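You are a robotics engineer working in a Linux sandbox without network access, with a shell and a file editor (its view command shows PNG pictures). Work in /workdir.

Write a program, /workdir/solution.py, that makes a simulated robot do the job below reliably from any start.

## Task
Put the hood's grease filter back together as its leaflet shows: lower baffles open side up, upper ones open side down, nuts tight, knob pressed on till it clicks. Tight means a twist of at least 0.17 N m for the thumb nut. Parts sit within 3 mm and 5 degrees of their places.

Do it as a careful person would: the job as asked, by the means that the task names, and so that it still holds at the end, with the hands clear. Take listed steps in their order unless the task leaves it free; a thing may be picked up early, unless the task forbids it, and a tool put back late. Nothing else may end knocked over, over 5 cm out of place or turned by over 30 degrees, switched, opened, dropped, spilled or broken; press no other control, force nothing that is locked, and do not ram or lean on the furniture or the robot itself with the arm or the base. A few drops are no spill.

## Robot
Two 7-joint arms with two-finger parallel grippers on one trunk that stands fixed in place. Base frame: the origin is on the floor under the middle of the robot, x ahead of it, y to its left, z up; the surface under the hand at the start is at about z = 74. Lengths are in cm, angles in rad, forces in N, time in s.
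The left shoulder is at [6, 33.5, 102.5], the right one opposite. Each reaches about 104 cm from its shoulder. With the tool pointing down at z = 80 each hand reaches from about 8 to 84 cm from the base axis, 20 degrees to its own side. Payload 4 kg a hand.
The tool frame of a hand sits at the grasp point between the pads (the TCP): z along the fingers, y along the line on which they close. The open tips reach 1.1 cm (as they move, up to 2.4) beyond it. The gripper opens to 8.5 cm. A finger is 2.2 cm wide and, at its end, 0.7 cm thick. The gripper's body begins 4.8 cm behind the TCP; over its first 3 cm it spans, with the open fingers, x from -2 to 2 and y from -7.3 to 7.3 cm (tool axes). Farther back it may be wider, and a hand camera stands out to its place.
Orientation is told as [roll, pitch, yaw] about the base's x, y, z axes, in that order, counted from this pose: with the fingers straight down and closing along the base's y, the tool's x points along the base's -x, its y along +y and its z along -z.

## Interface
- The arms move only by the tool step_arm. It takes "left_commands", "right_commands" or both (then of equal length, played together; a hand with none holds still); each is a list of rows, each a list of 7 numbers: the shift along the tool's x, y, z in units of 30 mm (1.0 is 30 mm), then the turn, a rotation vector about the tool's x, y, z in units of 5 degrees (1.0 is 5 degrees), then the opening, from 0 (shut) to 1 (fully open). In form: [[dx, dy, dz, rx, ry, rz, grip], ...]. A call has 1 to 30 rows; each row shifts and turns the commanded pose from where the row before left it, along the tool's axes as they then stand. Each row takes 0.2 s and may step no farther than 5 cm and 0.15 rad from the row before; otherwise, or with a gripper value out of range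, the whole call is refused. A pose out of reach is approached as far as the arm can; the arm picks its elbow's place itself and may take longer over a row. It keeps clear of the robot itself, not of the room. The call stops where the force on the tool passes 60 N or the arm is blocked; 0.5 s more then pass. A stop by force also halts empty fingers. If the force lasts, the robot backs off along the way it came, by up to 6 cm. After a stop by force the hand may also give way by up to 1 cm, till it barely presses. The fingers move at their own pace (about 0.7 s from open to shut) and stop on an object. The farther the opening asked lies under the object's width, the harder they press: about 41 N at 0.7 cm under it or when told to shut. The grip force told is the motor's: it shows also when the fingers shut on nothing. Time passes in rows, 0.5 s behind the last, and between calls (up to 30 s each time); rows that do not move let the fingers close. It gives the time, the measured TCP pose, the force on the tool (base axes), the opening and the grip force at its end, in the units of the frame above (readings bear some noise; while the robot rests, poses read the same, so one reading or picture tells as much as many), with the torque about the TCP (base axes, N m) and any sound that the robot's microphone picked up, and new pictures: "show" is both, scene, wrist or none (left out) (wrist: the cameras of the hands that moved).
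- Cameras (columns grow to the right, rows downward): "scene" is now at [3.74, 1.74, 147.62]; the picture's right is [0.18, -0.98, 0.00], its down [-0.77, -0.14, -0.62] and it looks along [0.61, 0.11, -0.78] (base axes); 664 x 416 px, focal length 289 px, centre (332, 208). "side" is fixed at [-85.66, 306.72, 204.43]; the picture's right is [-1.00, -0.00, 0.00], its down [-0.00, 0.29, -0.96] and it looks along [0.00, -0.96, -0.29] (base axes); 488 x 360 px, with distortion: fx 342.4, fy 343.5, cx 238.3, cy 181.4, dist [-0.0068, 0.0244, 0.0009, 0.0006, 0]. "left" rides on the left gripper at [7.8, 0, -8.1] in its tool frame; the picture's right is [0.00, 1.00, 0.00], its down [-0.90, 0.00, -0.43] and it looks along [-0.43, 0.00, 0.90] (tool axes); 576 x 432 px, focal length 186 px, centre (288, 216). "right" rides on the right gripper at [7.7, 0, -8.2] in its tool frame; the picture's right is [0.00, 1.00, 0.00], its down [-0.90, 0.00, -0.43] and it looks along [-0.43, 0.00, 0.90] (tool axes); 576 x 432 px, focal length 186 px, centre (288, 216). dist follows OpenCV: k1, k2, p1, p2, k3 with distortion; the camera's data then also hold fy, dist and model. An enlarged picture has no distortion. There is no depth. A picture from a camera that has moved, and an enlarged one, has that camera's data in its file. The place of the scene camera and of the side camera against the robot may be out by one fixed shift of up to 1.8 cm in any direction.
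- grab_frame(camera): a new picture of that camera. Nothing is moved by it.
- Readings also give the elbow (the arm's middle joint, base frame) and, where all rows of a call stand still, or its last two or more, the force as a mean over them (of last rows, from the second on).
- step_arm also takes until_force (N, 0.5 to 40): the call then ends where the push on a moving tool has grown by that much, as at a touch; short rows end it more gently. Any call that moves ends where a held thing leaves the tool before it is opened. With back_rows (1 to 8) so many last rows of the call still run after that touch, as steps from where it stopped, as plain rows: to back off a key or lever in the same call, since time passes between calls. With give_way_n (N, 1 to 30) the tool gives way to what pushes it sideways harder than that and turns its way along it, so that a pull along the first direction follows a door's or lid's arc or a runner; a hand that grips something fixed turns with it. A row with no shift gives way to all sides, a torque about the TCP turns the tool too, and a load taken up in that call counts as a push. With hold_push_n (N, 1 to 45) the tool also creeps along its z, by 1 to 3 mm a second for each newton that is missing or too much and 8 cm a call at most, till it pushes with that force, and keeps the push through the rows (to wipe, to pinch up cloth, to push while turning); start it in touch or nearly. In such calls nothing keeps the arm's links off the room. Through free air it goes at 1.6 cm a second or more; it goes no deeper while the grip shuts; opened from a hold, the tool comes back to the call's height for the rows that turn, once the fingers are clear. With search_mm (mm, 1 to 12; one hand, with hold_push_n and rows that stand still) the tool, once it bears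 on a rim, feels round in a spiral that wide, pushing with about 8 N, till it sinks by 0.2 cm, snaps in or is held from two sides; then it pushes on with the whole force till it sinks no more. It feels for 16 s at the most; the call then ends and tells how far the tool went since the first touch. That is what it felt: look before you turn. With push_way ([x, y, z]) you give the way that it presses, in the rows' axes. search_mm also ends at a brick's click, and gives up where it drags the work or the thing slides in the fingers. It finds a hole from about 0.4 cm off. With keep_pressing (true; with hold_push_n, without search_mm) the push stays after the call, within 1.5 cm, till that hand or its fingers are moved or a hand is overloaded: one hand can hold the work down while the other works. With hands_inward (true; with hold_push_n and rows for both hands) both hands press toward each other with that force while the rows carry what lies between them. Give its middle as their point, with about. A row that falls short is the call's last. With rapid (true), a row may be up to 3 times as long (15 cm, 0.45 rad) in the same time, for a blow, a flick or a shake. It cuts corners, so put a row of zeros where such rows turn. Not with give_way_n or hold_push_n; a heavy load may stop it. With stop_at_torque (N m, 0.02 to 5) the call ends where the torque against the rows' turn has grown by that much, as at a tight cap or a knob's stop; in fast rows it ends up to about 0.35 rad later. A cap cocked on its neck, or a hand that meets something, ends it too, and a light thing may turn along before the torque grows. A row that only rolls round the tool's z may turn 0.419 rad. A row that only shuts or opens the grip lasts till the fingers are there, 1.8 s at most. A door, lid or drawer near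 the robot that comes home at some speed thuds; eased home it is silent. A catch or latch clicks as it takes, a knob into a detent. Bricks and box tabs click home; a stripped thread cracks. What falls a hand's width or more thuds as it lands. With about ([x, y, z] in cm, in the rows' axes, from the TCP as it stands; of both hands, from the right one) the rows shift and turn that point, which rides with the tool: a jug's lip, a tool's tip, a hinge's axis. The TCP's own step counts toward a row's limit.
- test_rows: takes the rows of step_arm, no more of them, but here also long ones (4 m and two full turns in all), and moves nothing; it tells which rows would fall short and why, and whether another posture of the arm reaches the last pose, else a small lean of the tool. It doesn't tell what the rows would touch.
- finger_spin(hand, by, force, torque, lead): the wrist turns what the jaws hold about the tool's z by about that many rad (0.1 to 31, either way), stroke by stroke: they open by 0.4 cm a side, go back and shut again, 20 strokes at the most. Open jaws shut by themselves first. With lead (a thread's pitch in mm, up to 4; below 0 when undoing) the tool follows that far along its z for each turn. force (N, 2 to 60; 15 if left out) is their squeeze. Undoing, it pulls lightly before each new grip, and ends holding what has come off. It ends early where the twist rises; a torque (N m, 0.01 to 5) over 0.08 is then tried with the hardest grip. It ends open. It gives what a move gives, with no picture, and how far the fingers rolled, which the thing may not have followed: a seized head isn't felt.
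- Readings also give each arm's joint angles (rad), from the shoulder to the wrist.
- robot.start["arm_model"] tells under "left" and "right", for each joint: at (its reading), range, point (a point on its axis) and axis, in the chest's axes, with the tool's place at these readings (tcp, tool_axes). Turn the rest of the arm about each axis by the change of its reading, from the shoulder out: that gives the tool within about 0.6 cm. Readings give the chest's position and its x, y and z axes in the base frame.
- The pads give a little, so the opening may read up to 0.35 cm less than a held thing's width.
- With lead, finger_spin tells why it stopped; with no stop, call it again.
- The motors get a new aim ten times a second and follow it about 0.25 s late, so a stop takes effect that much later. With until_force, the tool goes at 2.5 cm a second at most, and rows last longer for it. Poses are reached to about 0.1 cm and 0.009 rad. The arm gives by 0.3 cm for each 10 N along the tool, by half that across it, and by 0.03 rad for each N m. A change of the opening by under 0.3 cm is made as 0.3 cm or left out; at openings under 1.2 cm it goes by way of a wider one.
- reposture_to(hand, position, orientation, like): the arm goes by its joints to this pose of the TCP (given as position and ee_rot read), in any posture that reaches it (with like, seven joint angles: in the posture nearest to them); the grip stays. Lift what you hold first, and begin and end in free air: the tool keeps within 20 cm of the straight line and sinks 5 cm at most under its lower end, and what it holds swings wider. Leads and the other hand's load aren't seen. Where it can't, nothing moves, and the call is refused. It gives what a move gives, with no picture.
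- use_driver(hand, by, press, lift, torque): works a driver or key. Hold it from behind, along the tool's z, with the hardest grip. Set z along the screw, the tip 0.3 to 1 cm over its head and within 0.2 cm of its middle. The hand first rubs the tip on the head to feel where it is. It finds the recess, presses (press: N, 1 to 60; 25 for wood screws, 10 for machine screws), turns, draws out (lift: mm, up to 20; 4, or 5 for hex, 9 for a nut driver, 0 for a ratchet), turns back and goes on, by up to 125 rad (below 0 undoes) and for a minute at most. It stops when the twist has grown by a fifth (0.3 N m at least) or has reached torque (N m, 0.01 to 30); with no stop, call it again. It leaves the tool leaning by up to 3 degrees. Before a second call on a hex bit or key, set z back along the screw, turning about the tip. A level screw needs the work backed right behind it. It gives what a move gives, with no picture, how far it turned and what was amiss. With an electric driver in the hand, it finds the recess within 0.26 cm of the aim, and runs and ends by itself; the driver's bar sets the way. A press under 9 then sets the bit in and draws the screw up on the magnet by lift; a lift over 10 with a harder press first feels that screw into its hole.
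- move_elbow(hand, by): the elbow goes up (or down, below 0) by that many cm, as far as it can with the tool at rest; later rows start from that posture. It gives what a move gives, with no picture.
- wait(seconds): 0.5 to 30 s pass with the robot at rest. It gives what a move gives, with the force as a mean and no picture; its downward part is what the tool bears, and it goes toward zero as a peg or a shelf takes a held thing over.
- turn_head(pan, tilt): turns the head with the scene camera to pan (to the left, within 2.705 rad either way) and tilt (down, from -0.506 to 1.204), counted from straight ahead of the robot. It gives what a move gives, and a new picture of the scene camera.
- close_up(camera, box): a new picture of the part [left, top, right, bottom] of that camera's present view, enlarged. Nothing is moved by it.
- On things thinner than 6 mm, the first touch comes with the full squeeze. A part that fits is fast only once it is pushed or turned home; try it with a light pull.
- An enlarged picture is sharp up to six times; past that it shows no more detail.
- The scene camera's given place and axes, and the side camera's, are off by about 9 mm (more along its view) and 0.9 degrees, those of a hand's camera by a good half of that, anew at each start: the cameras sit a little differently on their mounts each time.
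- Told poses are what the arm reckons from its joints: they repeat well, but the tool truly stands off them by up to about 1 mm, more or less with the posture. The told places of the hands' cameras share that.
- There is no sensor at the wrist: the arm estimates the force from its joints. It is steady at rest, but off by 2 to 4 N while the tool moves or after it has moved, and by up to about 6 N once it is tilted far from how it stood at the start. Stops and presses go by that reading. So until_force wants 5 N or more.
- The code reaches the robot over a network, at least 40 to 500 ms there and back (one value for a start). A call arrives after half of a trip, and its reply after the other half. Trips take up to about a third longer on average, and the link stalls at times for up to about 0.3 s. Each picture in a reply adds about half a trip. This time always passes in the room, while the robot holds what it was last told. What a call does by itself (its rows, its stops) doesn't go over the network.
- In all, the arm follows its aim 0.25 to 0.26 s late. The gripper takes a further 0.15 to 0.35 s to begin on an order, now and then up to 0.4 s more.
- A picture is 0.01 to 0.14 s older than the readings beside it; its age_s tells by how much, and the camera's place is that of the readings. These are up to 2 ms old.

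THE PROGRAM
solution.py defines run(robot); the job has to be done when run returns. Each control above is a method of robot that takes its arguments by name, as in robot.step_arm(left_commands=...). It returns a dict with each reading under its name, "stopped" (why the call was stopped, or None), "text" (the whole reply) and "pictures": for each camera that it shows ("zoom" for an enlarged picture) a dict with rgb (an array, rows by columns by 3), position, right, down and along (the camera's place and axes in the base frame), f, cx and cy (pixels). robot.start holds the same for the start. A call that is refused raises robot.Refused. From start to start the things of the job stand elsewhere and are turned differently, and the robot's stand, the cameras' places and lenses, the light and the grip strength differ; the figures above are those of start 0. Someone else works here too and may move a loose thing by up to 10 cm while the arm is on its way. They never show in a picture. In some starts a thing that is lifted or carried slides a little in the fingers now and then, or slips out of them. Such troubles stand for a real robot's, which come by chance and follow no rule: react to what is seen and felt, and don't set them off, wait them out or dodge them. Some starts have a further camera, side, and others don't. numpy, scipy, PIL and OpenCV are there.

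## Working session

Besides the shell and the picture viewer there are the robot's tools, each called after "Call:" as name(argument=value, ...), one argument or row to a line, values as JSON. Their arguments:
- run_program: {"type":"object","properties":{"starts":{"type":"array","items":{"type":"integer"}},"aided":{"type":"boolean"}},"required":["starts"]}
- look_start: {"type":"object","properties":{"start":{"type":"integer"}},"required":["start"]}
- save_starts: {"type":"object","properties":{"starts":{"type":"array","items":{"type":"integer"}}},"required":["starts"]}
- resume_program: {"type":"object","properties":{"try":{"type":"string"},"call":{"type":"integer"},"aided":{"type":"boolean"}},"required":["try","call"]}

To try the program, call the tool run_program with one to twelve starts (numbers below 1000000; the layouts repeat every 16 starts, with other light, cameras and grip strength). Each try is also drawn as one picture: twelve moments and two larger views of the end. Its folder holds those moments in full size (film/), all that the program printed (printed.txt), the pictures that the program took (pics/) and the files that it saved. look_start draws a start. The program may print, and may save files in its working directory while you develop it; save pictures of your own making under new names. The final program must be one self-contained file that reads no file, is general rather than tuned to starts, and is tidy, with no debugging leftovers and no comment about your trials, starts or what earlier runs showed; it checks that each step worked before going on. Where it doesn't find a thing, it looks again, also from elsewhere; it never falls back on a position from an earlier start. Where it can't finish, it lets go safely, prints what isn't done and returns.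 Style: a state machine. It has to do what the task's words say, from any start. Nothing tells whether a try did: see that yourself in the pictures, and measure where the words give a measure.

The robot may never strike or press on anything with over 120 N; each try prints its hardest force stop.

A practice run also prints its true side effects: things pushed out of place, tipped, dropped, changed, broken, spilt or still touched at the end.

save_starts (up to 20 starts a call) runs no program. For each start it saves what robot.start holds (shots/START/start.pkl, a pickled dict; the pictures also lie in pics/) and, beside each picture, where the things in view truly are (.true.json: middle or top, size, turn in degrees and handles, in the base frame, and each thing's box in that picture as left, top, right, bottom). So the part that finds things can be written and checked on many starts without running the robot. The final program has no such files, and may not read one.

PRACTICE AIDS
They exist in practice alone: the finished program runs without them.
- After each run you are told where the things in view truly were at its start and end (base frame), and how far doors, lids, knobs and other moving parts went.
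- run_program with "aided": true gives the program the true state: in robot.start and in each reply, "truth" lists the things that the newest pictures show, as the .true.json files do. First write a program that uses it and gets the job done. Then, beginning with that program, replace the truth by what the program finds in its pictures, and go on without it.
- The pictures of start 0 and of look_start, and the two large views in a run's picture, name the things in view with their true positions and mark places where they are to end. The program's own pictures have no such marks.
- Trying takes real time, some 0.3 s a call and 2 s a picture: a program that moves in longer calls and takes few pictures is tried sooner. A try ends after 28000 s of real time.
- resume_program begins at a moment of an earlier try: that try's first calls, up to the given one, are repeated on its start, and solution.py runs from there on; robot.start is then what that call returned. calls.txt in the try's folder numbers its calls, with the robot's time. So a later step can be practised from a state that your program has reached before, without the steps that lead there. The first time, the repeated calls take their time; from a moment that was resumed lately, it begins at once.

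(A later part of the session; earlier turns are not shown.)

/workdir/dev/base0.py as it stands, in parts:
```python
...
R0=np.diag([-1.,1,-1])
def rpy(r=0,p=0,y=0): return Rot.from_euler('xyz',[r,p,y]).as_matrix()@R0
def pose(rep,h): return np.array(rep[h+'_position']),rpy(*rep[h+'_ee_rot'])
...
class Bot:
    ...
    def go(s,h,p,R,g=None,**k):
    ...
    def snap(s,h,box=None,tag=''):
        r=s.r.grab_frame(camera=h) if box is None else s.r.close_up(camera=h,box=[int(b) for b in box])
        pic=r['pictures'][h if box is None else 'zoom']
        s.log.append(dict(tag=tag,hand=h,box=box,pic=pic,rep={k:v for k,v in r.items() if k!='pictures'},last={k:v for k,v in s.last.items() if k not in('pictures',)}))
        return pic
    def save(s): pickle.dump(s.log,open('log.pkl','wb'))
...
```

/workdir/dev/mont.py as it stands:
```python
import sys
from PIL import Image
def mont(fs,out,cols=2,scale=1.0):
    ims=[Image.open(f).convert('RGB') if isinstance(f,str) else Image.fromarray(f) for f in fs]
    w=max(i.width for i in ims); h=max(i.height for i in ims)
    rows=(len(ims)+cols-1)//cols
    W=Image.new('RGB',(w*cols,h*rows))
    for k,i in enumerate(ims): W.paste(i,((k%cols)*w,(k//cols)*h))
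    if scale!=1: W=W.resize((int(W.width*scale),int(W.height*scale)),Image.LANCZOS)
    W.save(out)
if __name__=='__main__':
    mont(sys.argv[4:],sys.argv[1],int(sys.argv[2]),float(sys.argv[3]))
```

View /workdir/pics/a.png

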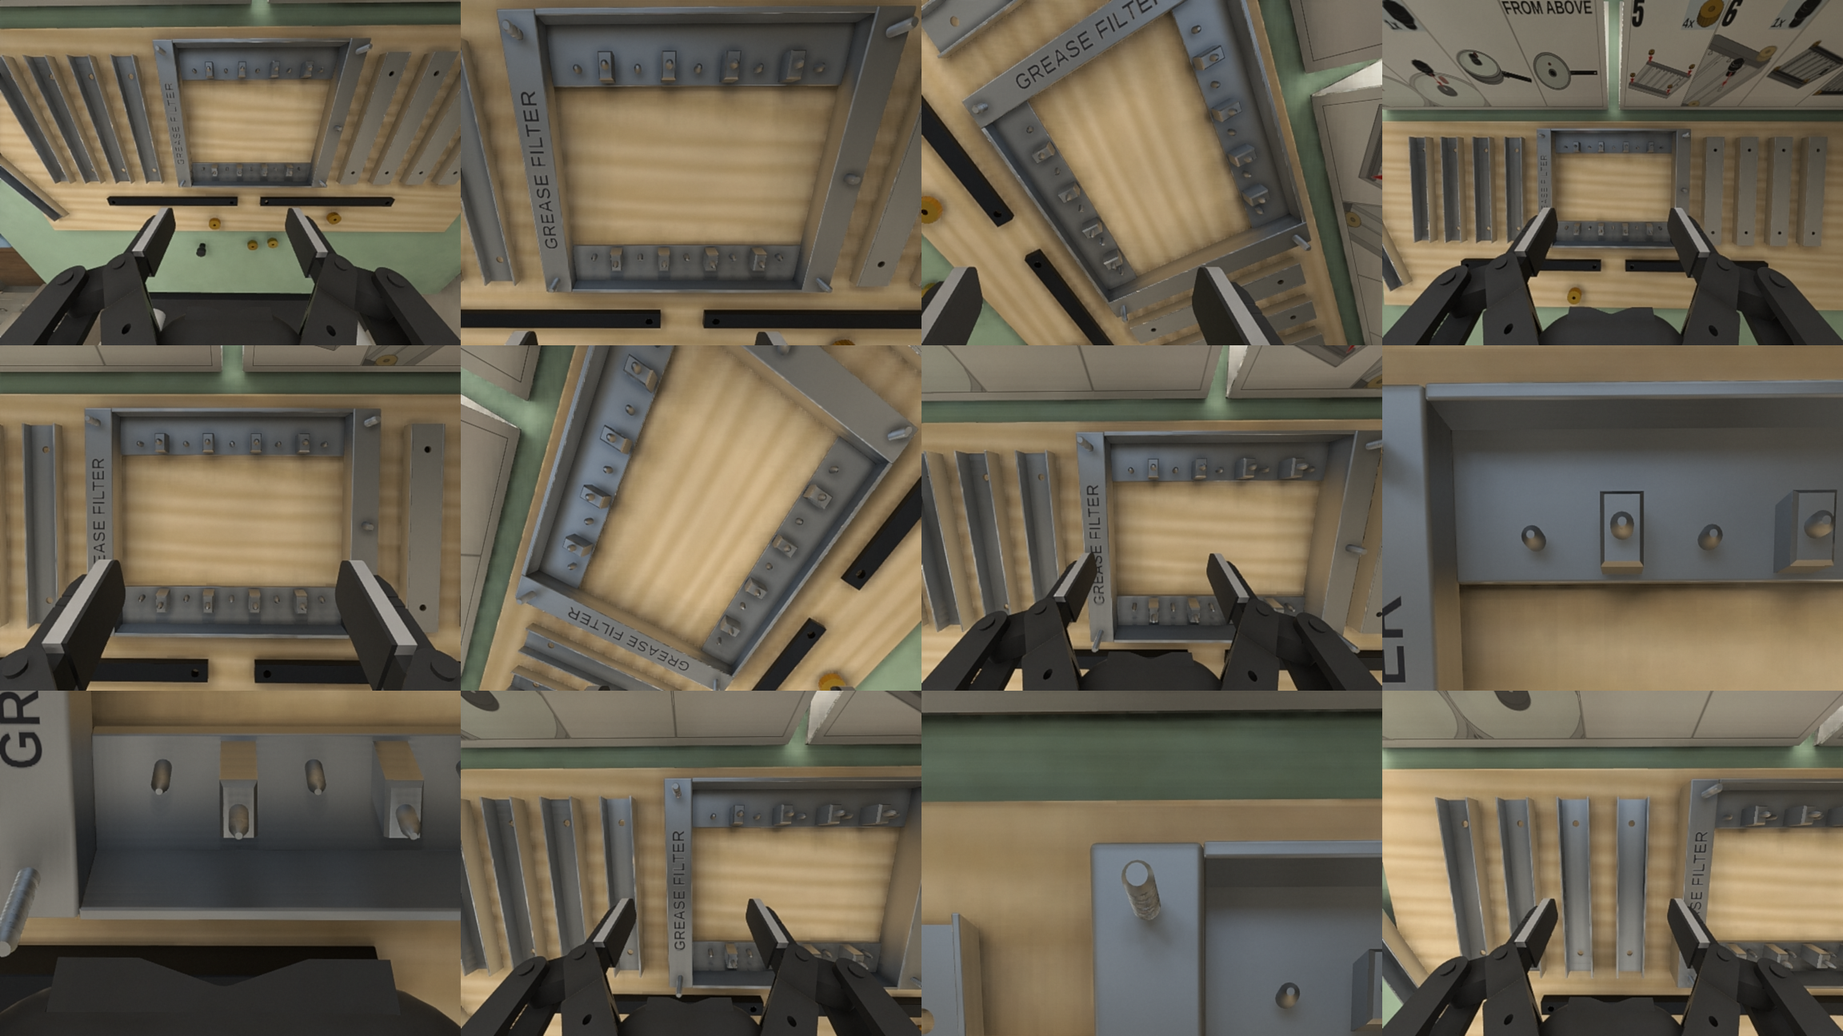

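```bash
cd /workdir && cat > dev/mounts.py <<'E'
import pickle,numpy as np,sys
sys.path.insert(0,'dev')
from base0 import *
from mont import mont
ims=[]
for s in range(16):
    d=pickle.load(open(f'shots/{s}/start.pkl','rb'))
    o=[]
    for h in ('left','right'):
        p,R=pose(d,h); c=d['pictures'][h]
        o+=[np.round(R.T@(c['position']-p),2),np.round(R.T@c['along'],4),np.round(R.T@c['right'],3)]
    print(s,*o,d['right_elbow'],d['pictures']['scene']['f'])
    if s<6: ims+= [d['pictures'][h]['rgb'][216:] for h in ('left','right')]
mont(ims,'pics/a.png',3,1)
E
python3 dev/mounts.py
```

```text
0 [ 7.84  0.01 -8.11] [-4.299e-01 -7.000e-04  9.029e-01] [-0.001  1.     0.   ] [ 7.69  0.05 -8.16] [-4.302e-01  6.000e-04  9.028e-01] [ 0.001  1.    -0.   ] [17.89, -35.9, 142.71] 289.2
1 [ 7.59  0.02 -7.95] [-4.318e-01 -5.000e-04  9.020e-01] [-0.001  1.     0.   ] [ 7.62 -0.03 -8.15] [-4.320e-01 -1.000e-04  9.019e-01] [-0.001  1.    -0.   ] [25.89, -38.3, 139.21] 250.8
2 [ 7.69  0.   -8.14] [-0.4315  0.0015  0.9021] [ 0.     1.    -0.002] [ 7.62 -0.02 -8.15] [-4.308e-01 -3.000e-04  9.025e-01] [-0.001  1.     0.   ] [26.6, -40.09, 138.49] 262.6
3 [ 7.68 -0.   -8.18] [-4.293e-01  3.000e-04  9.031e-01] [-0.001  1.    -0.001] [ 7.76  0.05 -8.16] [-0.4299  0.0011  0.903 ] [ 0.     1.    -0.001] [24.71, -50.01, 136.21] 342.8
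4 [ 7.74 -0.   -8.17] [-0.4291  0.0022  0.9032] [ 0.002  1.    -0.002] [ 7.63  0.06 -8.17] [-0.4295  0.0025  0.903 ] [ 0.002  1.    -0.002] [17.69, -35.8, 142.79] 339.1
5 [ 7.67  0.   -8.16] [-0.4305 -0.0016  0.9026] [0.    1.    0.002] [ 7.73 -0.08 -8.19] [-0.43   -0.0011  0.9028] [0.    1.    0.001] [23.51, -48.11, 137.7] 333.9
6 [ 7.74  0.01 -8.15] [-4.321e-01  1.000e-04  9.017e-01] [ 0.  1. -0.] [ 7.59  0.06 -8.15] [-4.308e-01 -6.000e-04  9.025e-01] [0.    1.    0.001] [23.79, -43.11, 139.2] 269.5
7 [ 7.68  0.02 -8.19] [-4.300e-01  4.000e-04  9.028e-01] [ 0.  1. -0.] [ 7.59 -0.06 -8.17] [-0.4296  0.0015  0.9031] [ 0.001  1.    -0.001] [23.42, -47.6, 137.88] 247.7
8 [ 7.7  -0.03 -8.21] [-0.4314 -0.001   0.9022] [0.001 1.    0.002] [ 7.73  0.08 -8.16] [-4.305e-01 -4.000e-04  9.026e-01] [0. 1. 0.] [22.52, -43.2, 139.81] 291.4
9 [ 7.68  0.03 -8.15] [-4.306e-01  4.000e-04  9.026e-01] [ 0.  1. -0.] [ 7.67 -0.06 -8.13] [-0.4301  0.0011  0.9028] [ 0.001  1.    -0.001] [19.5, -32.6, 142.31] 253.0
10 [ 7.7  -0.01 -8.19] [-4.290e-01  4.000e-04  9.033e-01] [0.002 1.    0.   ] [ 7.67  0.08 -8.13] [-0.4297  0.001   0.9029] [ 0.001  1.    -0.001] [22.79, -44.7, 139.19] 324.5
11 [ 7.7   0.   -8.16] [-0.4309  0.0018  0.9023] [ 0.001  1.    -0.001] [ 7.7  -0.04 -8.18] [-0.4294  0.001   0.9032] [ 0.001  1.    -0.001] [18.49, -37.99, 142.3] 288.7
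12 [ 7.7   0.02 -8.15] [-4.313e-01 -1.000e-04  9.022e-01] [0.002 1.    0.001] [ 7.72  0.06 -8.16] [-0.4318  0.001   0.902 ] [ 0.002  1.    -0.   ] [25.81, -39.81, 139.0] 310.8
13 [ 7.69  0.02 -8.16] [-4.305e-01 -9.000e-04  9.026e-01] [0.    1.    0.001] [ 7.76 -0.02 -8.19] [-4.300e-01 -8.000e-04  9.028e-01] [0.    1.    0.001] [17.09, -36.19, 143.0] 274.5
14 [ 7.71  0.   -8.19] [-0.4288 -0.0012  0.9034] [0.    1.    0.001] [ 7.64  0.05 -8.19] [-0.4291 -0.0019  0.9032] [-0.001  1.     0.002] [24.4, -45.8, 138.11] 272.4
15 [ 7.7   0.01 -8.16] [-4.296e-01 -6.000e-04  9.031e-01] [-0.     1.     0.001] [ 7.77 -0.05 -8.15] [-4.300e-01  6.000e-04  9.028e-01] [ 0.     1.    -0.001] [18.3, -34.6, 142.7] 340.2
```

View /workdir/pics/a.png

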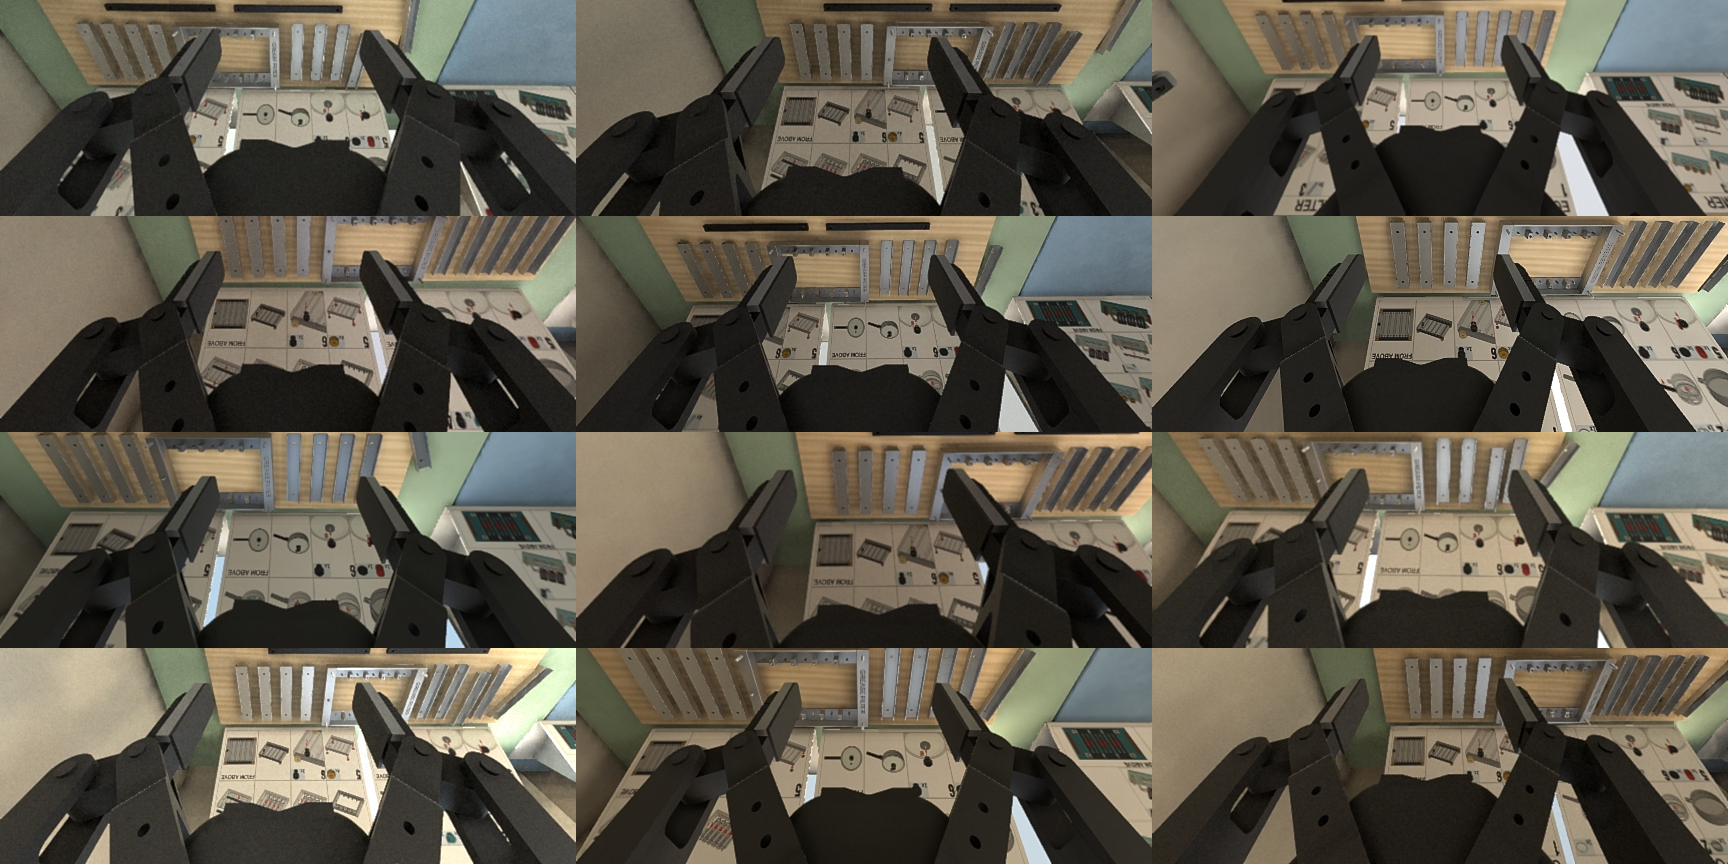

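```bash
cd /workdir && cat > dev/vis0.py <<'E'
import numpy as np, cv2, pickle
from scipy.spatial.transform import Rotation as Rot
from scipy.optimize import least_squares
def rv(w): return Rot.from_rotvec(w).as_matrix()
class V:
    def __init__(s,e):
        p=e['pic']; s.e=e; s.rgb=p['rgb']; s.f=p['f']; s.c=np.array([p['cx'],p['cy']])
        U,_,Wt=np.linalg.svd(np.stack([p['right'],p['down'],p['along']],1)); s.R0=U@Wt; s.t0=np.array(p['position'],float)
        s.set(np.zeros(6)); s.img=cv2.GaussianBlur(np.sqrt(s.rgb.astype(np.float32)+4)*16,(0,0),0.7)
    def set(s,d,k=1.): s.R=s.R0@rv(d[3:6]); s.t=s.t0+s.R0@d[:3]; s.k=k
    def proj(s,P):
        q=(np.asarray(P)-s.t)@s.R
        return s.c+s.k*s.f*q[...,:2]/q[...,2:]
    def ray(s,uv):
        uv=np.asarray(uv,float); return np.concatenate([(uv-s.c)/(s.f*s.k),np.ones(uv.shape[:-1]+(1,))],-1)@s.R.T
    def onz(s,uv,z):
        r=s.ray(uv); return s.t+r*((z-s.t[2])/r[...,2:])
def load(run): return [V(e) for e in pickle.load(open(f'runs/{run}/log.pkl','rb'))]
E
python3 - <<'E'
import sys; sys.path.insert(0,'dev')
from vis0 import *; from base0 import pose
for v in load('005_start3'):
    p,R=pose(v.e['last'],'left')
    print(v.e['box'] and np.round(v.e['box']),np.round(R.T@(v.t-p),3),np.round(Rot.from_matrix(R.T@v.R).as_rotvec(),4),v.f,v.c, list(v.e['rep'].keys())[:5])
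E
```

```text
None [ 7.674  0.011 -8.135] [-0.3499 -0.3478  1.5431] 185.5 [288. 216.] ['stopped', 'text', 'taken']
[168.  44. 468. 269.] [ 7.654  0.02  -8.185] [-0.3502 -0.3461  1.5437] 356.2 [232.3 330.2] ['stopped', 'text', '1.92 times; it has an f, cx and cy of its own']
None [ 7.687  0.013 -8.21 ] [-0.3474 -0.3493  1.5426] 185.5 [288. 216.] ['stopped', 'text', 'taken']
[181.  86. 481. 311.] [ 7.678  0.018 -8.28 ] [-0.3476 -0.3496  1.5438] 356.2 [207.4 249.6] ['stopped', 'text', '1.92 times; it has an f, cx and cy of its own']
None [ 7.652e+00 -6.000e-03 -8.165e+00] [-0.3478 -0.3483  1.5437] 185.5 [288. 216.] ['stopped', 'text', 'taken']
[154. 114. 454. 339.] [ 7.656e+00  8.000e-03 -8.155e+00] [-0.3476 -0.3486  1.5446] 356.2 [257.3 195.8] ['stopped', 'text', '1.92 times; it has an f, cx and cy of its own']
None [ 7.672e+00  2.000e-03 -8.179e+00] [-0.348  -0.3492  1.5418] 185.5 [288. 216.] ['stopped', 'text', 'taken']
[150. 100. 450. 325.] [ 7.684e+00  3.000e-03 -8.166e+00] [-0.3476 -0.349   1.5407] 356.2 [265.  224.6] ['stopped', 'text', '1.92 times; it has an f, cx and cy of its own']
None [ 7.673e+00  7.000e-03 -8.184e+00] [-0.3482 -0.3477  1.5404] 185.5 [288. 216.] ['stopped', 'text', 'taken']
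[138. 120. 438. 345.] [ 7.673e+00  7.000e-03 -8.184e+00] [-0.3484 -0.3475  1.54  ] 356.2 [288.  184.3] ['stopped', 'text', '1.92 times; it has an f, cx and cy of its own']
None [ 7.707  0.014 -8.192] [-0.3484 -0.3485  1.5425] 185.5 [288. 216.] ['stopped', 'text', 'taken']
[120.  38. 420. 263.] [ 7.707  0.014 -8.202] [-0.3487 -0.3483  1.5417] 356.2 [324.5 341.8] ['stopped', 'text', '1.92 times; it has an f, cx and cy of its own']
None [ 7.708  0.012 -8.175] [-0.3504 -0.3486  1.5421] 185.5 [288. 216.] ['stopped', 'text', 'taken']
[ 95.  73. 395. 298.] [ 7.717e+00  8.000e-03 -8.175e+00] [-0.3506 -0.3483  1.5416] 356.2 [372.5 276.5] ['stopped', 'text', '1.92 times; it has an f, cx and cy of its own']
None [ 7.693 -0.068 -8.189] [-0.3481 -0.3484  1.5428] 185.5 [288. 216.] ['stopped', 'text', 'taken']
[106. 127. 406. 352.] [ 7.695 -0.088 -8.189] [-0.3483 -0.3481  1.5425] 356.2 [349.4 172.8] ['stopped', 'text', '1.92 times; it has an f, cx and cy of its own']
None [ 7.67   0.048 -8.147] [-0.3468 -0.3492  1.5436] 185.5 [288. 216.] ['stopped', 'text', 'taken']
[216.  97. 360. 205.] [ 7.664  0.038 -8.159] [-0.3466 -0.3495  1.5441] 742.2 [292. 480.] ['stopped', 'text', '4.00 times; it has an f, cx and cy of its own']
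[216 300 360 408] [ 7.654  0.038 -8.162] [-0.3466 -0.3495  1.5443] 742.2 [ 288. -336.] ['stopped', 'text', '4.00 times; it has an f, cx and cy of its own']
None [ 7.734 -0.074 -8.148] [-0.3482 -0.3513  1.5415] 185.5 [288. 216.] ['stopped', 'text', 'taken']
[201.  62. 345. 170.] [ 7.737 -0.044 -8.126] [-0.3484 -0.3525  1.5412] 742.2 [348. 616.] ['stopped', 'text', '4.00 times; it has an f, cx and cy of its own']
None [ 7.699 -0.055 -8.171] [-0.3485 -0.3515  1.5419] 185.5 [288. 216.] ['stopped', 'text', 'taken']
[205. 103. 349. 211.] [ 7.683 -0.015 -8.154] [-0.3483 -0.3522  1.5421] 742.2 [332. 456.] ['stopped', 'text', '4.00 times; it has an f, cx and cy of its own']
```

```bash
cd /workdir && cat >> dev/vis0.py <<'E'
def seg(a,b,sp=0.25,m=0.12):
    a=np.array(a,float);b=np.array(b,float);L=np.linalg.norm(b-a)
    return a,b
def hidden(P,eye,boxes):
    lo=np.array([b[0] for b in boxes])+0.02; hi=np.array([b[1] for b in boxes])-0.02
    d=eye-P; d=np.where(abs(d)<1e-9,1e-9,d)
    t1=(lo[None]-P[:,None])/d[:,None]; t2=(hi[None]-P[:,None])/d[:,None]
    tn=np.minimum(t1,t2).max(2); tf=np.maximum(t1,t2).min(2)
    return ((tn<tf)&(tf>0)&(tn<1)).any(1)
def profiles(v,uv,n,r,k=2):
    s=np.arange(-r-1,r+1.01,0.5); t=np.stack([-n[:,1],n[:,0]],1)
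    acc=0
    for j in range(-k,k+1):
        q=uv[:,None]+n[:,None]*s[None,:,None]+t[:,None]*j
        acc=acc+cv2.remap(v.img,q[...,0].astype(np.float32),q[...,1].astype(np.float32),cv2.INTER_LINEAR,borderMode=cv2.BORDER_REPLICATE)
    acc/=2*k+1
    g=np.linalg.norm(acc[:,2:]-acc[:,:-2],axis=2)
    return s[1:-1],g
def peaks(s,g,sig):
    pk=(g[:,1:-1]>=g[:,:-2])&(g[:,1:-1]>g[:,2:])
    sc=np.where(pk,np.sqrt(g[:,1:-1])*np.exp(-0.5*(s[1:-1]/sig)**2),0)
    j=sc.argmax(1)+1; i=np.arange(len(g))
    a,b,c=g[i,j-1],g[i,j],g[i,j+1]
    off=s[j]+0.5*np.clip(0.5*(a-c)/np.minimum(a-2*b+c,-1e-6),-1,1)
    return off,np.where(sc.max(1)>0,b,0)
E
cat > dev/geo.py <<'E'
import sys; sys.path.insert(0,'dev')
from vis0 import *; from mont import mont
G=dict(H=2.2,B=10.4,A=9.8,L=6.7,zl=0.3,p=3.8,pw=0.4,pa=7.6,pl=0.75,zp=1.7)
names=list(G)
def model(g):
    H,B,A,L,zl,p,pw,pa,pl,zp=g
    E=[];bx=[]
    for s in(-1,1):
        E+=[([-10.1,s*12.8,H],[10.1,s*12.8,H],40),([-10.1,s*B,H],[10.1,s*B,H],40),([s*10.1,-12.8,H],[s*10.1,12.8,H],50),([s*A,-B,H],[s*A,B,H],40),([s*L,-B,zl],[s*L,B,zl],40),
            ([-6.5,s*B,0],[6.5,s*B,0],20),([-10.1,s*12.8,0],[10.1,s*12.8,0],20),([s*10.1,-12.8,0],[s*10.1,12.8,0],20),([s*A,-B,zl],[s*A,B,zl],20),([s*L,-B,zl],[s*A,-B,zl],5),([s*L,B,zl],[s*A,B,zl],5)]
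        bx+=[([-10.1,min(s*B,s*12.8),0],[10.1,max(s*B,s*12.8),H]),([min(s*A,s*10.1),-B,0],[max(s*A,s*10.1),B,H]),([min(s*L,s*A),-B,0],[max(s*L,s*A),B,zl])]
        for k in(-1.5,-.5,.5,1.5):
            lo=[s*pa-pl,k*p-pw,zl];hi=[s*pa+pl,k*p+pw,zp];bx.append((lo,hi))
            for y in(lo[1],hi[1]):
                E+=[([lo[0],y,zp],[hi[0],y,zp],4),([lo[0],y,zl],[hi[0],y,zl],3)]
                for x in(lo[0],hi[0]): E.append(([x,y,zl],[x,y,zp],3))
            for x in(lo[0],hi[0]): E+=[([x,lo[1],zp],[x,hi[1],zp],2),([x,lo[1],zl],[x,hi[1],zl],2)]
    P=[];T=[]
    for a,b,n in E:
        a=np.array(a);b=np.array(b);u=(np.arange(n)+.5)/n
        P.append(a+u[:,None]*(b-a));T.append(np.tile((b-a)/np.linalg.norm(b-a),(n,1)))
    return np.concatenate(P),np.concatenate(T),bx
O=np.array([70.5,1.5,75.2])
vs=[v for v in load('005_start3')]
vs=[v for i,v in enumerate(vs) if v.e['box'] is not None][:-1]
ng=len(G); x=np.r_[list(G.values()),np.zeros(6),0,np.zeros(6*len(vs))]
def setv(x):
    for i,v in enumerate(vs): v.set(x[ng:ng+6]+x[ng+7+6*i:ng+13+6*i],1+x[ng+6])
for it,sig in enumerate([14,10,7,5,4,3,3,2,2,1.5,1.5,1.5]):
    setv(x); P,T,bx=model(x[:ng]); M=[]
    for v in vs:
        if it<5 and v.f>400: M.append((np.zeros(0,int),np.zeros((0,2)),np.zeros((0,2)),np.zeros(0))); continue
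        ok=~hidden(P,v.t-O,bx); uv=v.proj(P+O); t=v.proj(P+O+T*0.01)-uv; t/=np.linalg.norm(t,axis=1)[:,None]; n=np.stack([t[:,1],-t[:,0]],1)
        ok&=(uv>4).all(1)&(uv<[572,428]).all(1); i=np.nonzero(ok)[0]
        sg=sig*v.f/356
        s,g=profiles(v,uv[i],n[i],int(2.5*sg)+1); off,st=peaks(s,g,sg)
        M.append((i,uv[i]+n[i]*off[:,None],n[i],np.clip(st/8,0,1)*356/v.f))
    def res(x):
        setv(x); P,_,_=model(x[:ng]); r=[((v.proj(P[i]+O)-q)*n).sum(1)*w for v,(i,q,n,w) in zip(vs,M)]
        r=np.concatenate(r); c=sig/3
        r=np.sign(r)*c*np.sqrt(np.log1p((r/c)**2))
        pv=(x[ng+7:].reshape(-1,6)/np.array([.07]*3+[.002]*3)).ravel()
        return np.r_[r,(x[:ng]-list(G.values()))*(100 if it<3 else 1),pv*2,x[ng+6]*(1000 if it<5 else 10)]
    x=least_squares(res,x,max_nfev=6,x_scale='jac').x
    print(sig,dict(zip(names,np.round(x[:ng],3).tolist())),np.round(x[ng:ng+7],4))
print(np.round(x[ng+7:].reshape(-1,6),4))
setv(x); P,T,bx=model(x[:ng]); ims=[]
pickle.dump([(v.R,v.t,v.k) for v in vs],open('dev/geo_cams.pkl','wb'))
for v in vs:
    im=cv2.resize(v.rgb,None,fx=1.5,fy=1.5,interpolation=cv2.INTER_CUBIC)
    for q in v.proj(P[~hidden(P,v.t-O,bx)]+O): cv2.circle(im,tuple(np.round(((q+.5)*1.5-.5)*16).astype(int)),12,(255,0,0),-1,cv2.LINE_AA,4)
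    ims.append(im)
mont([ims[i] for i in (0,5,8,9)],'pics/a.png',2)
E
time python3 dev/geo.py
```

```text
14 {'H': 2.281, 'B': 10.585, 'A': 9.939, 'L': 6.376, 'zl': 0.261, 'p': 4.038, 'pw': 0.27, 'pa': 7.347, 'pl': 0.87, 'zp': 1.632} [ 0.1137 -0.1876 -0.1066  0.0025 -0.0067  0.0007  0.0026]
10 {'H': 2.242, 'B': 10.57, 'A': 9.91, 'L': 6.337, 'zl': 0.254, 'p': 4.086, 'pw': 0.297, 'pa': 7.278, 'pl': 0.845, 'zp': 1.703} [ 0.1249 -0.269   0.025   0.0018 -0.0074  0.0005 -0.0004]
7 {'H': 2.218, 'B': 10.539, 'A': 9.856, 'L': 6.32, 'zl': 0.24, 'p': 4.145, 'pw': 0.372, 'pa': 7.27, 'pl': 0.819, 'zp': 1.747} [ 1.454e-01 -3.640e-01  1.714e-01 -1.000e-04 -7.900e-03  2.000e-04
 -2.100e-03]
5 {'H': 2.231, 'B': 10.524, 'A': 9.814, 'L': 6.24, 'zl': 0.298, 'p': 4.199, 'pw': 0.43, 'pa': 7.186, 'pl': 0.802, 'zp': 1.924} [ 1.464e-01 -4.003e-01  1.913e-01 -1.100e-03 -7.800e-03 -3.000e-04
 -0.000e+00]
4 {'H': 2.244, 'B': 10.515, 'A': 9.8, 'L': 6.222, 'zl': 0.326, 'p': 4.203, 'pw': 0.439, 'pa': 7.173, 'pl': 0.795, 'zp': 1.962} [ 0.1534 -0.3963  0.1984 -0.0009 -0.008  -0.0007  0.001 ]
3 {'H': 2.25, 'B': 10.512, 'A': 9.796, 'L': 6.213, 'zl': 0.338, 'p': 4.203, 'pw': 0.446, 'pa': 7.18, 'pl': 0.793, 'zp': 1.958} [ 0.1478 -0.3908  0.1682 -0.0004 -0.0079 -0.0007  0.003 ]
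3 {'H': 2.249, 'B': 10.511, 'A': 9.79, 'L': 6.212, 'zl': 0.363, 'p': 4.205, 'pw': 0.452, 'pa': 7.183, 'pl': 0.791, 'zp': 1.94} [ 0.1466 -0.3977  0.1618 -0.0005 -0.0078 -0.0008  0.0034]
2 {'H': 2.263, 'B': 10.522, 'A': 9.783, 'L': 6.214, 'zl': 0.414, 'p': 4.208, 'pw': 0.466, 'pa': 7.194, 'pl': 0.786, 'zp': 1.91} [ 0.1338 -0.393   0.1626 -0.0004 -0.0074 -0.0007  0.0031]
2 {'H': 2.267, 'B': 10.525, 'A': 9.783, 'L': 6.216, 'zl': 0.434, 'p': 4.21, 'pw': 0.473, 'pa': 7.198, 'pl': 0.784, 'zp': 1.904} [ 0.1305 -0.3936  0.1748 -0.0004 -0.0073 -0.0007  0.0025]
1.5 {'H': 2.272, 'B': 10.53, 'A': 9.781, 'L': 6.216, 'zl': 0.457, 'p': 4.21, 'pw': 0.481, 'pa': 7.198, 'pl': 0.782, 'zp': 1.905} [ 1.284e-01 -3.869e-01  1.816e-01 -2.000e-04 -7.200e-03 -6.000e-04
  2.100e-03]
1.5 {'H': 2.273, 'B': 10.531, 'A': 9.78, 'L': 6.216, 'zl': 0.463, 'p': 4.211, 'pw': 0.483, 'pa': 7.198, 'pl': 0.781, 'zp': 1.907} [ 1.287e-01 -3.865e-01  1.835e-01 -2.000e-04 -7.200e-03 -6.000e-04
  2.000e-03]
1.5 {'H': 2.275, 'B': 10.532, 'A': 9.78, 'L': 6.216, 'zl': 0.466, 'p': 4.211, 'pw': 0.483, 'pa': 7.198, 'pl': 0.781, 'zp': 1.91} [ 1.280e-01 -3.843e-01  1.830e-01 -1.000e-04 -7.100e-03 -6.000e-04
  1.900e-03]
[[ 0.004   0.0002 -0.018   0.0001 -0.0002  0.0006]
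 [ 0.0151  0.0225  0.017  -0.0007  0.0002  0.0003]
 [ 0.0038  0.0255  0.0158 -0.0007  0.     -0.0006]
 [ 0.0178  0.0145  0.0069 -0.0007  0.0006 -0.0001]
 [ 0.0171 -0.0191 -0.0058  0.0009  0.0001  0.0003]
 [-0.0113  0.0035 -0.0262 -0.0002  0.     -0.0001]
 [-0.0251 -0.0018 -0.0051  0.0003  0.0002 -0.0001]
 [-0.0151  0.0313 -0.005  -0.     -0.0006 -0.0006]
 [ 0.0039 -0.0305  0.0096  0.0003 -0.0001  0.0002]
 [-0.0111 -0.0277  0.0108  0.0005 -0.0002 -0.    ]
 [ 0.0009 -0.0184 -0.      0.0002 -0.      0.0001]]
real	0m38.317s
user	0m49.437s
sys	0m0.477s
```

View /workdir/pics/a.png

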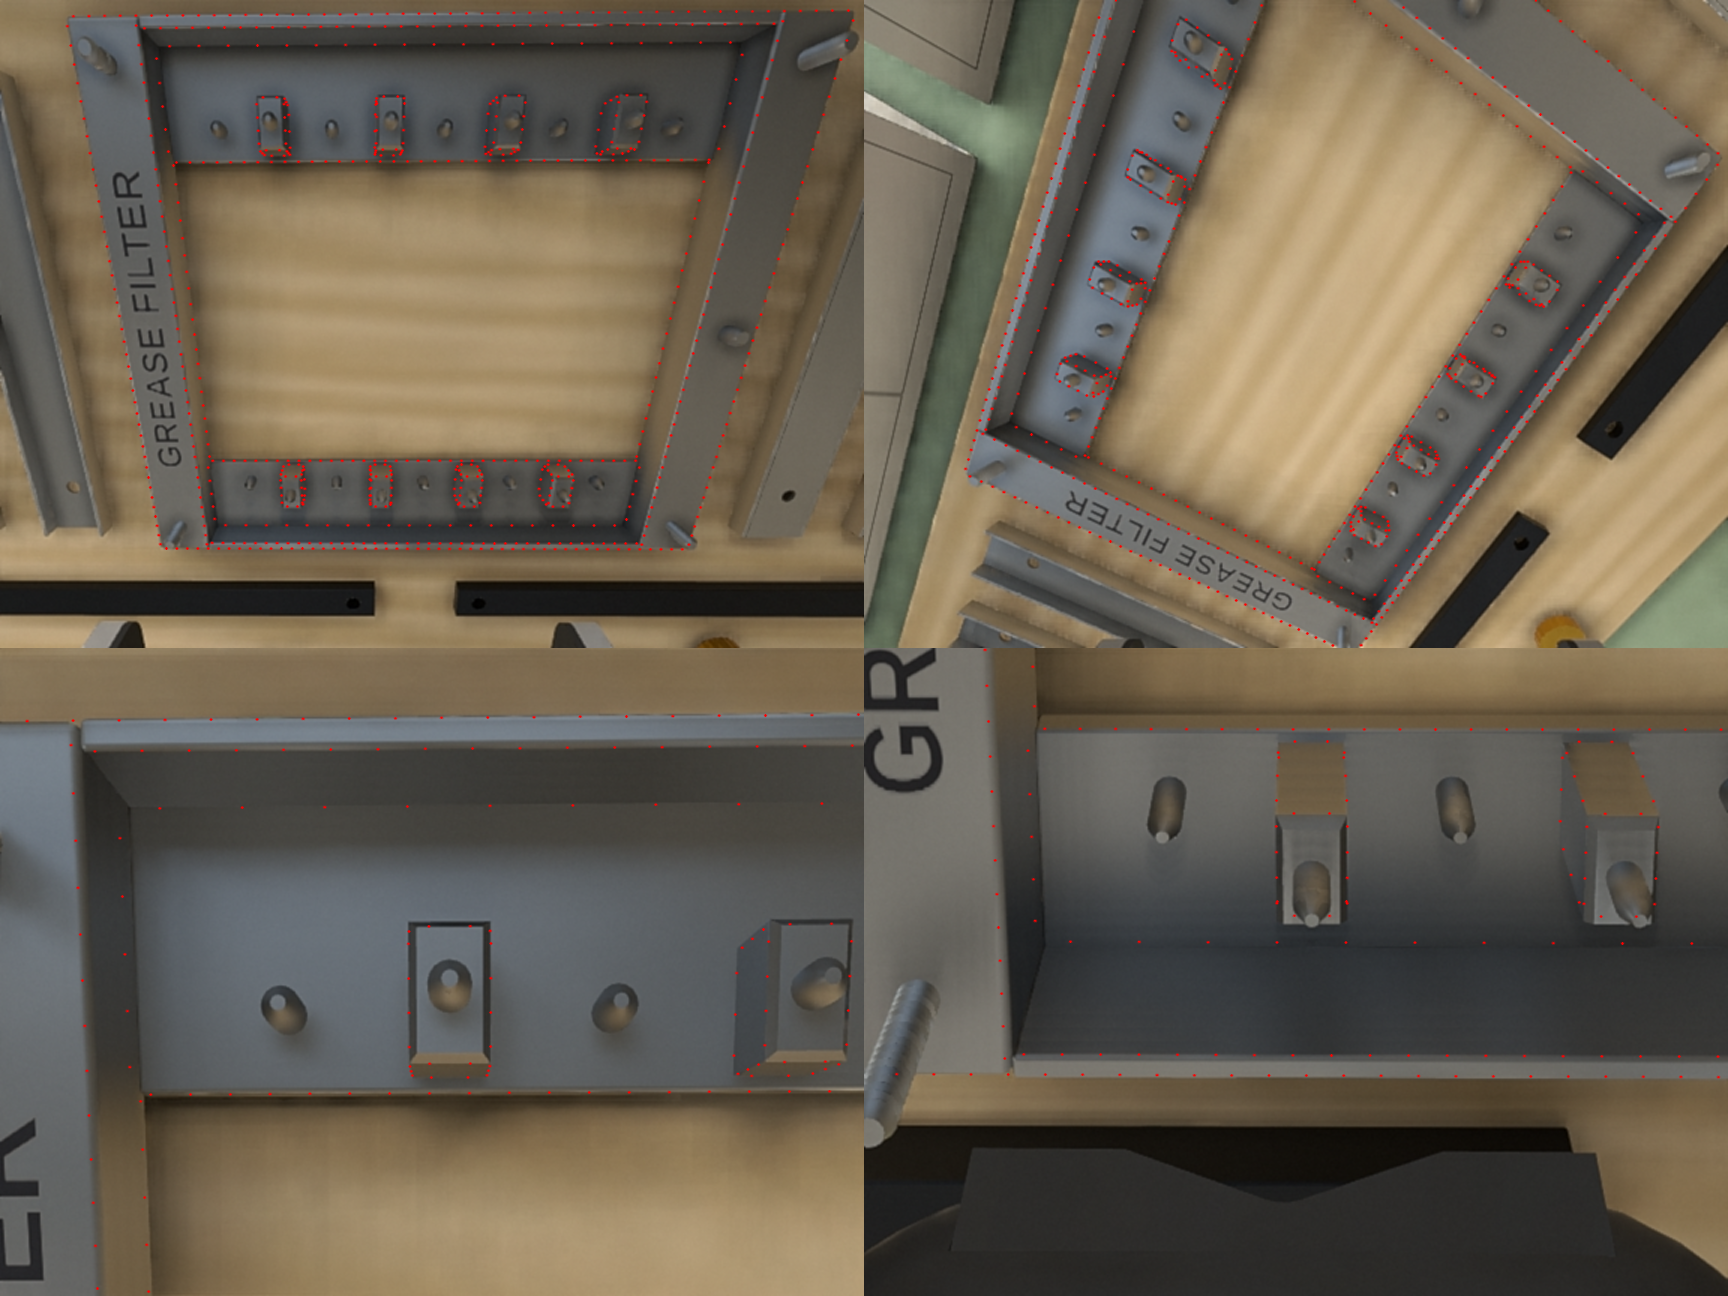

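```bash
cd /workdir && sed -i "s/s.c=np.array(\[p\['cx'\],p\['cy'\]\])/s.c=np.array([p['cx'],p['cy']])-0.5/" dev/vis0.py && cat dev/base0.py > solution.py; cat >> solution.py <<'E'
def ori(yaw,tilt=0): return Rot.from_rotvec([0,-tilt,0]).as_matrix()@rpy(0,0,yaw)
def run(robot):
    b=Bot(robot)
    for h in ('right','left'): b.last=robot.move_elbow(hand=h,by=15)
    def view(p,R,*targets):
        b.go('left',p,R)
        b.last=robot.wait(seconds=1)
        pic=b.snap('left')
        for P,w in targets:
            u,v=proj(pic,P); u=np.clip(u,w/2,576-w/2); v=np.clip(v,w*3/8,432-w*3/8)
            b.snap('left',[u-w/2,v-w*3/8,u+w/2,v+w*3/8],'z')
    b.go('left',[50,10,90],ori(0.2))
    for i in range(5):
        b.last=robot.wait(seconds=0.5); print(b.last['clock'],b.last['left_position'],b.last['left_ee_rot'])
    view([40,5,80],ori(0.2,0.6),([42.8,-0.1,74.7],96),([42,11.5,75],96),([50.8,8.5,76],96))
    view([40,10,79],ori(0.1,0.5),([42,11.5,75],96),([50.8,8.5,76],96))
    b.go('left',[50,10,88],ori(1.6))
    view([51,8.5,79],ori(3.14,0),([50.8,8.5,76],96),([42,11.5,75],96),([56.2,4.9,76],96))
    view([42,11.5,79.5],ori(3.14,0),([42,11.5,75],96))
    b.go('left',[50,10,86],ori(3.14))
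    view([66,-7,83],ori(3.14,0.5),([70.5,-10.15,78],96),([79.5,-10.15,78],96),([61.5,-10.15,78],96),([70.5,1.5,77],400))
    b.go('left',[66,5,86],ori(3.14,0.3))
    view([64,20,81],ori(3.14,0.0),([70.5,12,77],300),([77.2,21.8,75.3],96),([62.8,21.8,75.3],96),([61.5,13.15,78],96),([56.2,28.1,76],96))
    view([58,22,79],ori(3.14,0.0),([62.8,21.8,75.3],144),([56.2,28.1,76],96))
    b.go('left',[58,22,90],ori(3.14))
    b.save()
E
```

```text
(no output)
```

Call:
run_program(
  starts=[3],
)

```text
start 3: the program ran to its end; ended at 50 s after 53 calls; force stops 0; side effects: none; picture: runs/006_start3/film.png
truly, at the start (base frame, cm): filter frame middle [70.5, 1.5, 77.2], turned -90.0 degrees; baffle middle [70.0, 19.0, 75.8], turned -90.0 degrees; baffle middle [70.0, 24.6, 75.8], turned -90.0 degrees; baffle middle [70.0, 30.2, 75.8], turned -90.0 degrees; baffle middle [70.0, 35.8, 75.8], turned -90.0 degrees; baffle middle [60.6, 44.7, 75.8], turned 114.0 degrees; baffle middle [70.0, -16.0, 75.8], turned 90.0 degrees; baffle middle [70.0, -21.8, 75.8], turned 90.0 degrees; baffle middle [70.0, -27.6, 75.8], turned 90.0 degrees; baffle middle [70.0, -33.4, 75.8], turned 90.0 degrees; clamp bar middle [56.2, 16.5, 75.6], turned -90.0 degrees; clamp bar middle [56.2, -13.5, 75.6], turned -90.0 degrees; thumb nut middle [50.8, 8.5, 75.9], turned -90.0 degrees; thumb nut middle [43.6, -4.8, 74.7], turned -29.0 degrees; thumb nut middle [42.8, -0.1, 74.7], turned 74.0 degrees; thumb nut middle [52.4, -15.9, 75.9], turned 78.0 degrees
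truly, at the end (base frame, cm): filter frame middle [70.5, 1.5, 77.2], turned -90.0 degrees; baffle middle [70.0, 19.0, 75.8], turned -90.0 degrees; baffle middle [70.0, 24.6, 75.8], turned -90.0 degrees; baffle middle [70.0, 30.2, 75.8], turned -90.0 degrees; baffle middle [70.0, 35.8, 75.8], turned -90.0 degrees; baffle middle [60.6, 44.7, 75.8], turned 114.0 degrees; baffle middle [70.0, -16.0, 75.8], turned 90.0 degrees; baffle middle [70.0, -21.8, 75.8], turned 90.0 degrees; baffle middle [70.0, -27.6, 75.8], turned 90.0 degrees; baffle middle [70.0, -33.4, 75.8], turned 90.0 degrees; clamp bar middle [56.2, 16.5, 75.6], turned -90.0 degrees; clamp bar middle [56.2, -13.5, 75.6], turned -90.0 degrees; thumb nut middle [50.8, 8.5, 75.9], turned -90.0 degrees; thumb nut middle [43.6, -4.8, 74.7], turned -29.0 degrees; thumb nut middle [42.8, -0.1, 74.7], turned 74.0 degrees; thumb nut middle [52.4, -15.9, 75.9], turned 78.0 degrees
left go [50 10 90] err [ 0.05 -0.05 -0.06] [0.    0.    0.003] F [-0.1, -0.7, -0.3] w 8.53 0.1 t 6.2 None
7.3 [50.03, 10.0, 89.97] [-0.002, 0.0, 0.201]
8.4 [50.03, 10.0, 89.96] [-0.002, 0.0, 0.201]
9.5 [50.04, 10.0, 89.97] [-0.002, 0.0, 0.201]
10.7 [50.04, 10.0, 89.97] [-0.002, 0.0, 0.201]
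11.8 [50.04, 9.99, 89.97] [-0.002, 0.0, 0.201]
left go [40  5 80] err [-0.06  0.09  0.04] [0.0013 0.0018 0.0033] F [1.1, 1.0, -1.9] w 8.53 0.0 t 13.8 None
left go [40 10 79] err [ 0.01 -0.03 -0.04] [-0.0038 -0.0022 -0.008 ] F [0.7, -0.3, -1.0] w 8.53 0.2 t 17.2 None
left go [50 10 88] err [ 0.08  0.04 -0.02] [0.0019 0.0031 0.008 ] F [-1.0, -0.3, -0.3] w 8.53 0.0 t 22.9 None
left go [51.   8.5 79. ] err [-0.03 -0.01  0.06] [ 0.004 -0.    -0.002] F [-0.9, -0.9, 0.6] w 8.53 0.0 t 26.1 None
left go [42.  11.5 79.5] err [-0.1   0.01 -0.04] [-0.004 -0.004 -0.004] F [-0.8, 0.4, -1.0] w 8.53 0.2 t 29.8 None
left go [50 10 86] err [0.07 0.02 0.06] [ 0.     0.002 -0.004] F [0.0, -0.9, 0.1] w 8.53 0.0 t 33.1 None
left go [66 -7 83] err [0.12 0.05 0.07] [-0.0008  0.001   0.008 ] F [0.9, 0.7, -3.2] w 8.53 0.0 t 35.0 None
left go [66  5 86] err [ 0.   -0.01 -0.02] [ 0.0034 -0.     -0.0009] F [-0.8, -0.5, -1.5] w 8.53 0.0 t 39.8 None
left go [64 20 81] err [ 0.01 -0.01 -0.08] [-0.005  -0.002   0.0032] F [-0.2, 0.5, 0.0] w 8.53 0.1 t 41.5 None
left go [58 22 79] err [-0.02  0.05  0.01] [ 0.002 -0.    -0.005] F [0.9, 0.0, 1.0] w 8.53 0.1 t 45.5 None
left go [58 22 90] err [-0.01  0.05  0.05] [ 0.     -0.003   0.0032] F [-0.6, 0.2, -0.4] w 8.53 0.0 t 49.7 None
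```

```bash
cd /workdir && fs=($(ls runs/006_start3/pics/*zoom.png)); python3 dev/mont.py pics/a.png 4 0.85 ${fs[@]}
```

```text
(no output)
```

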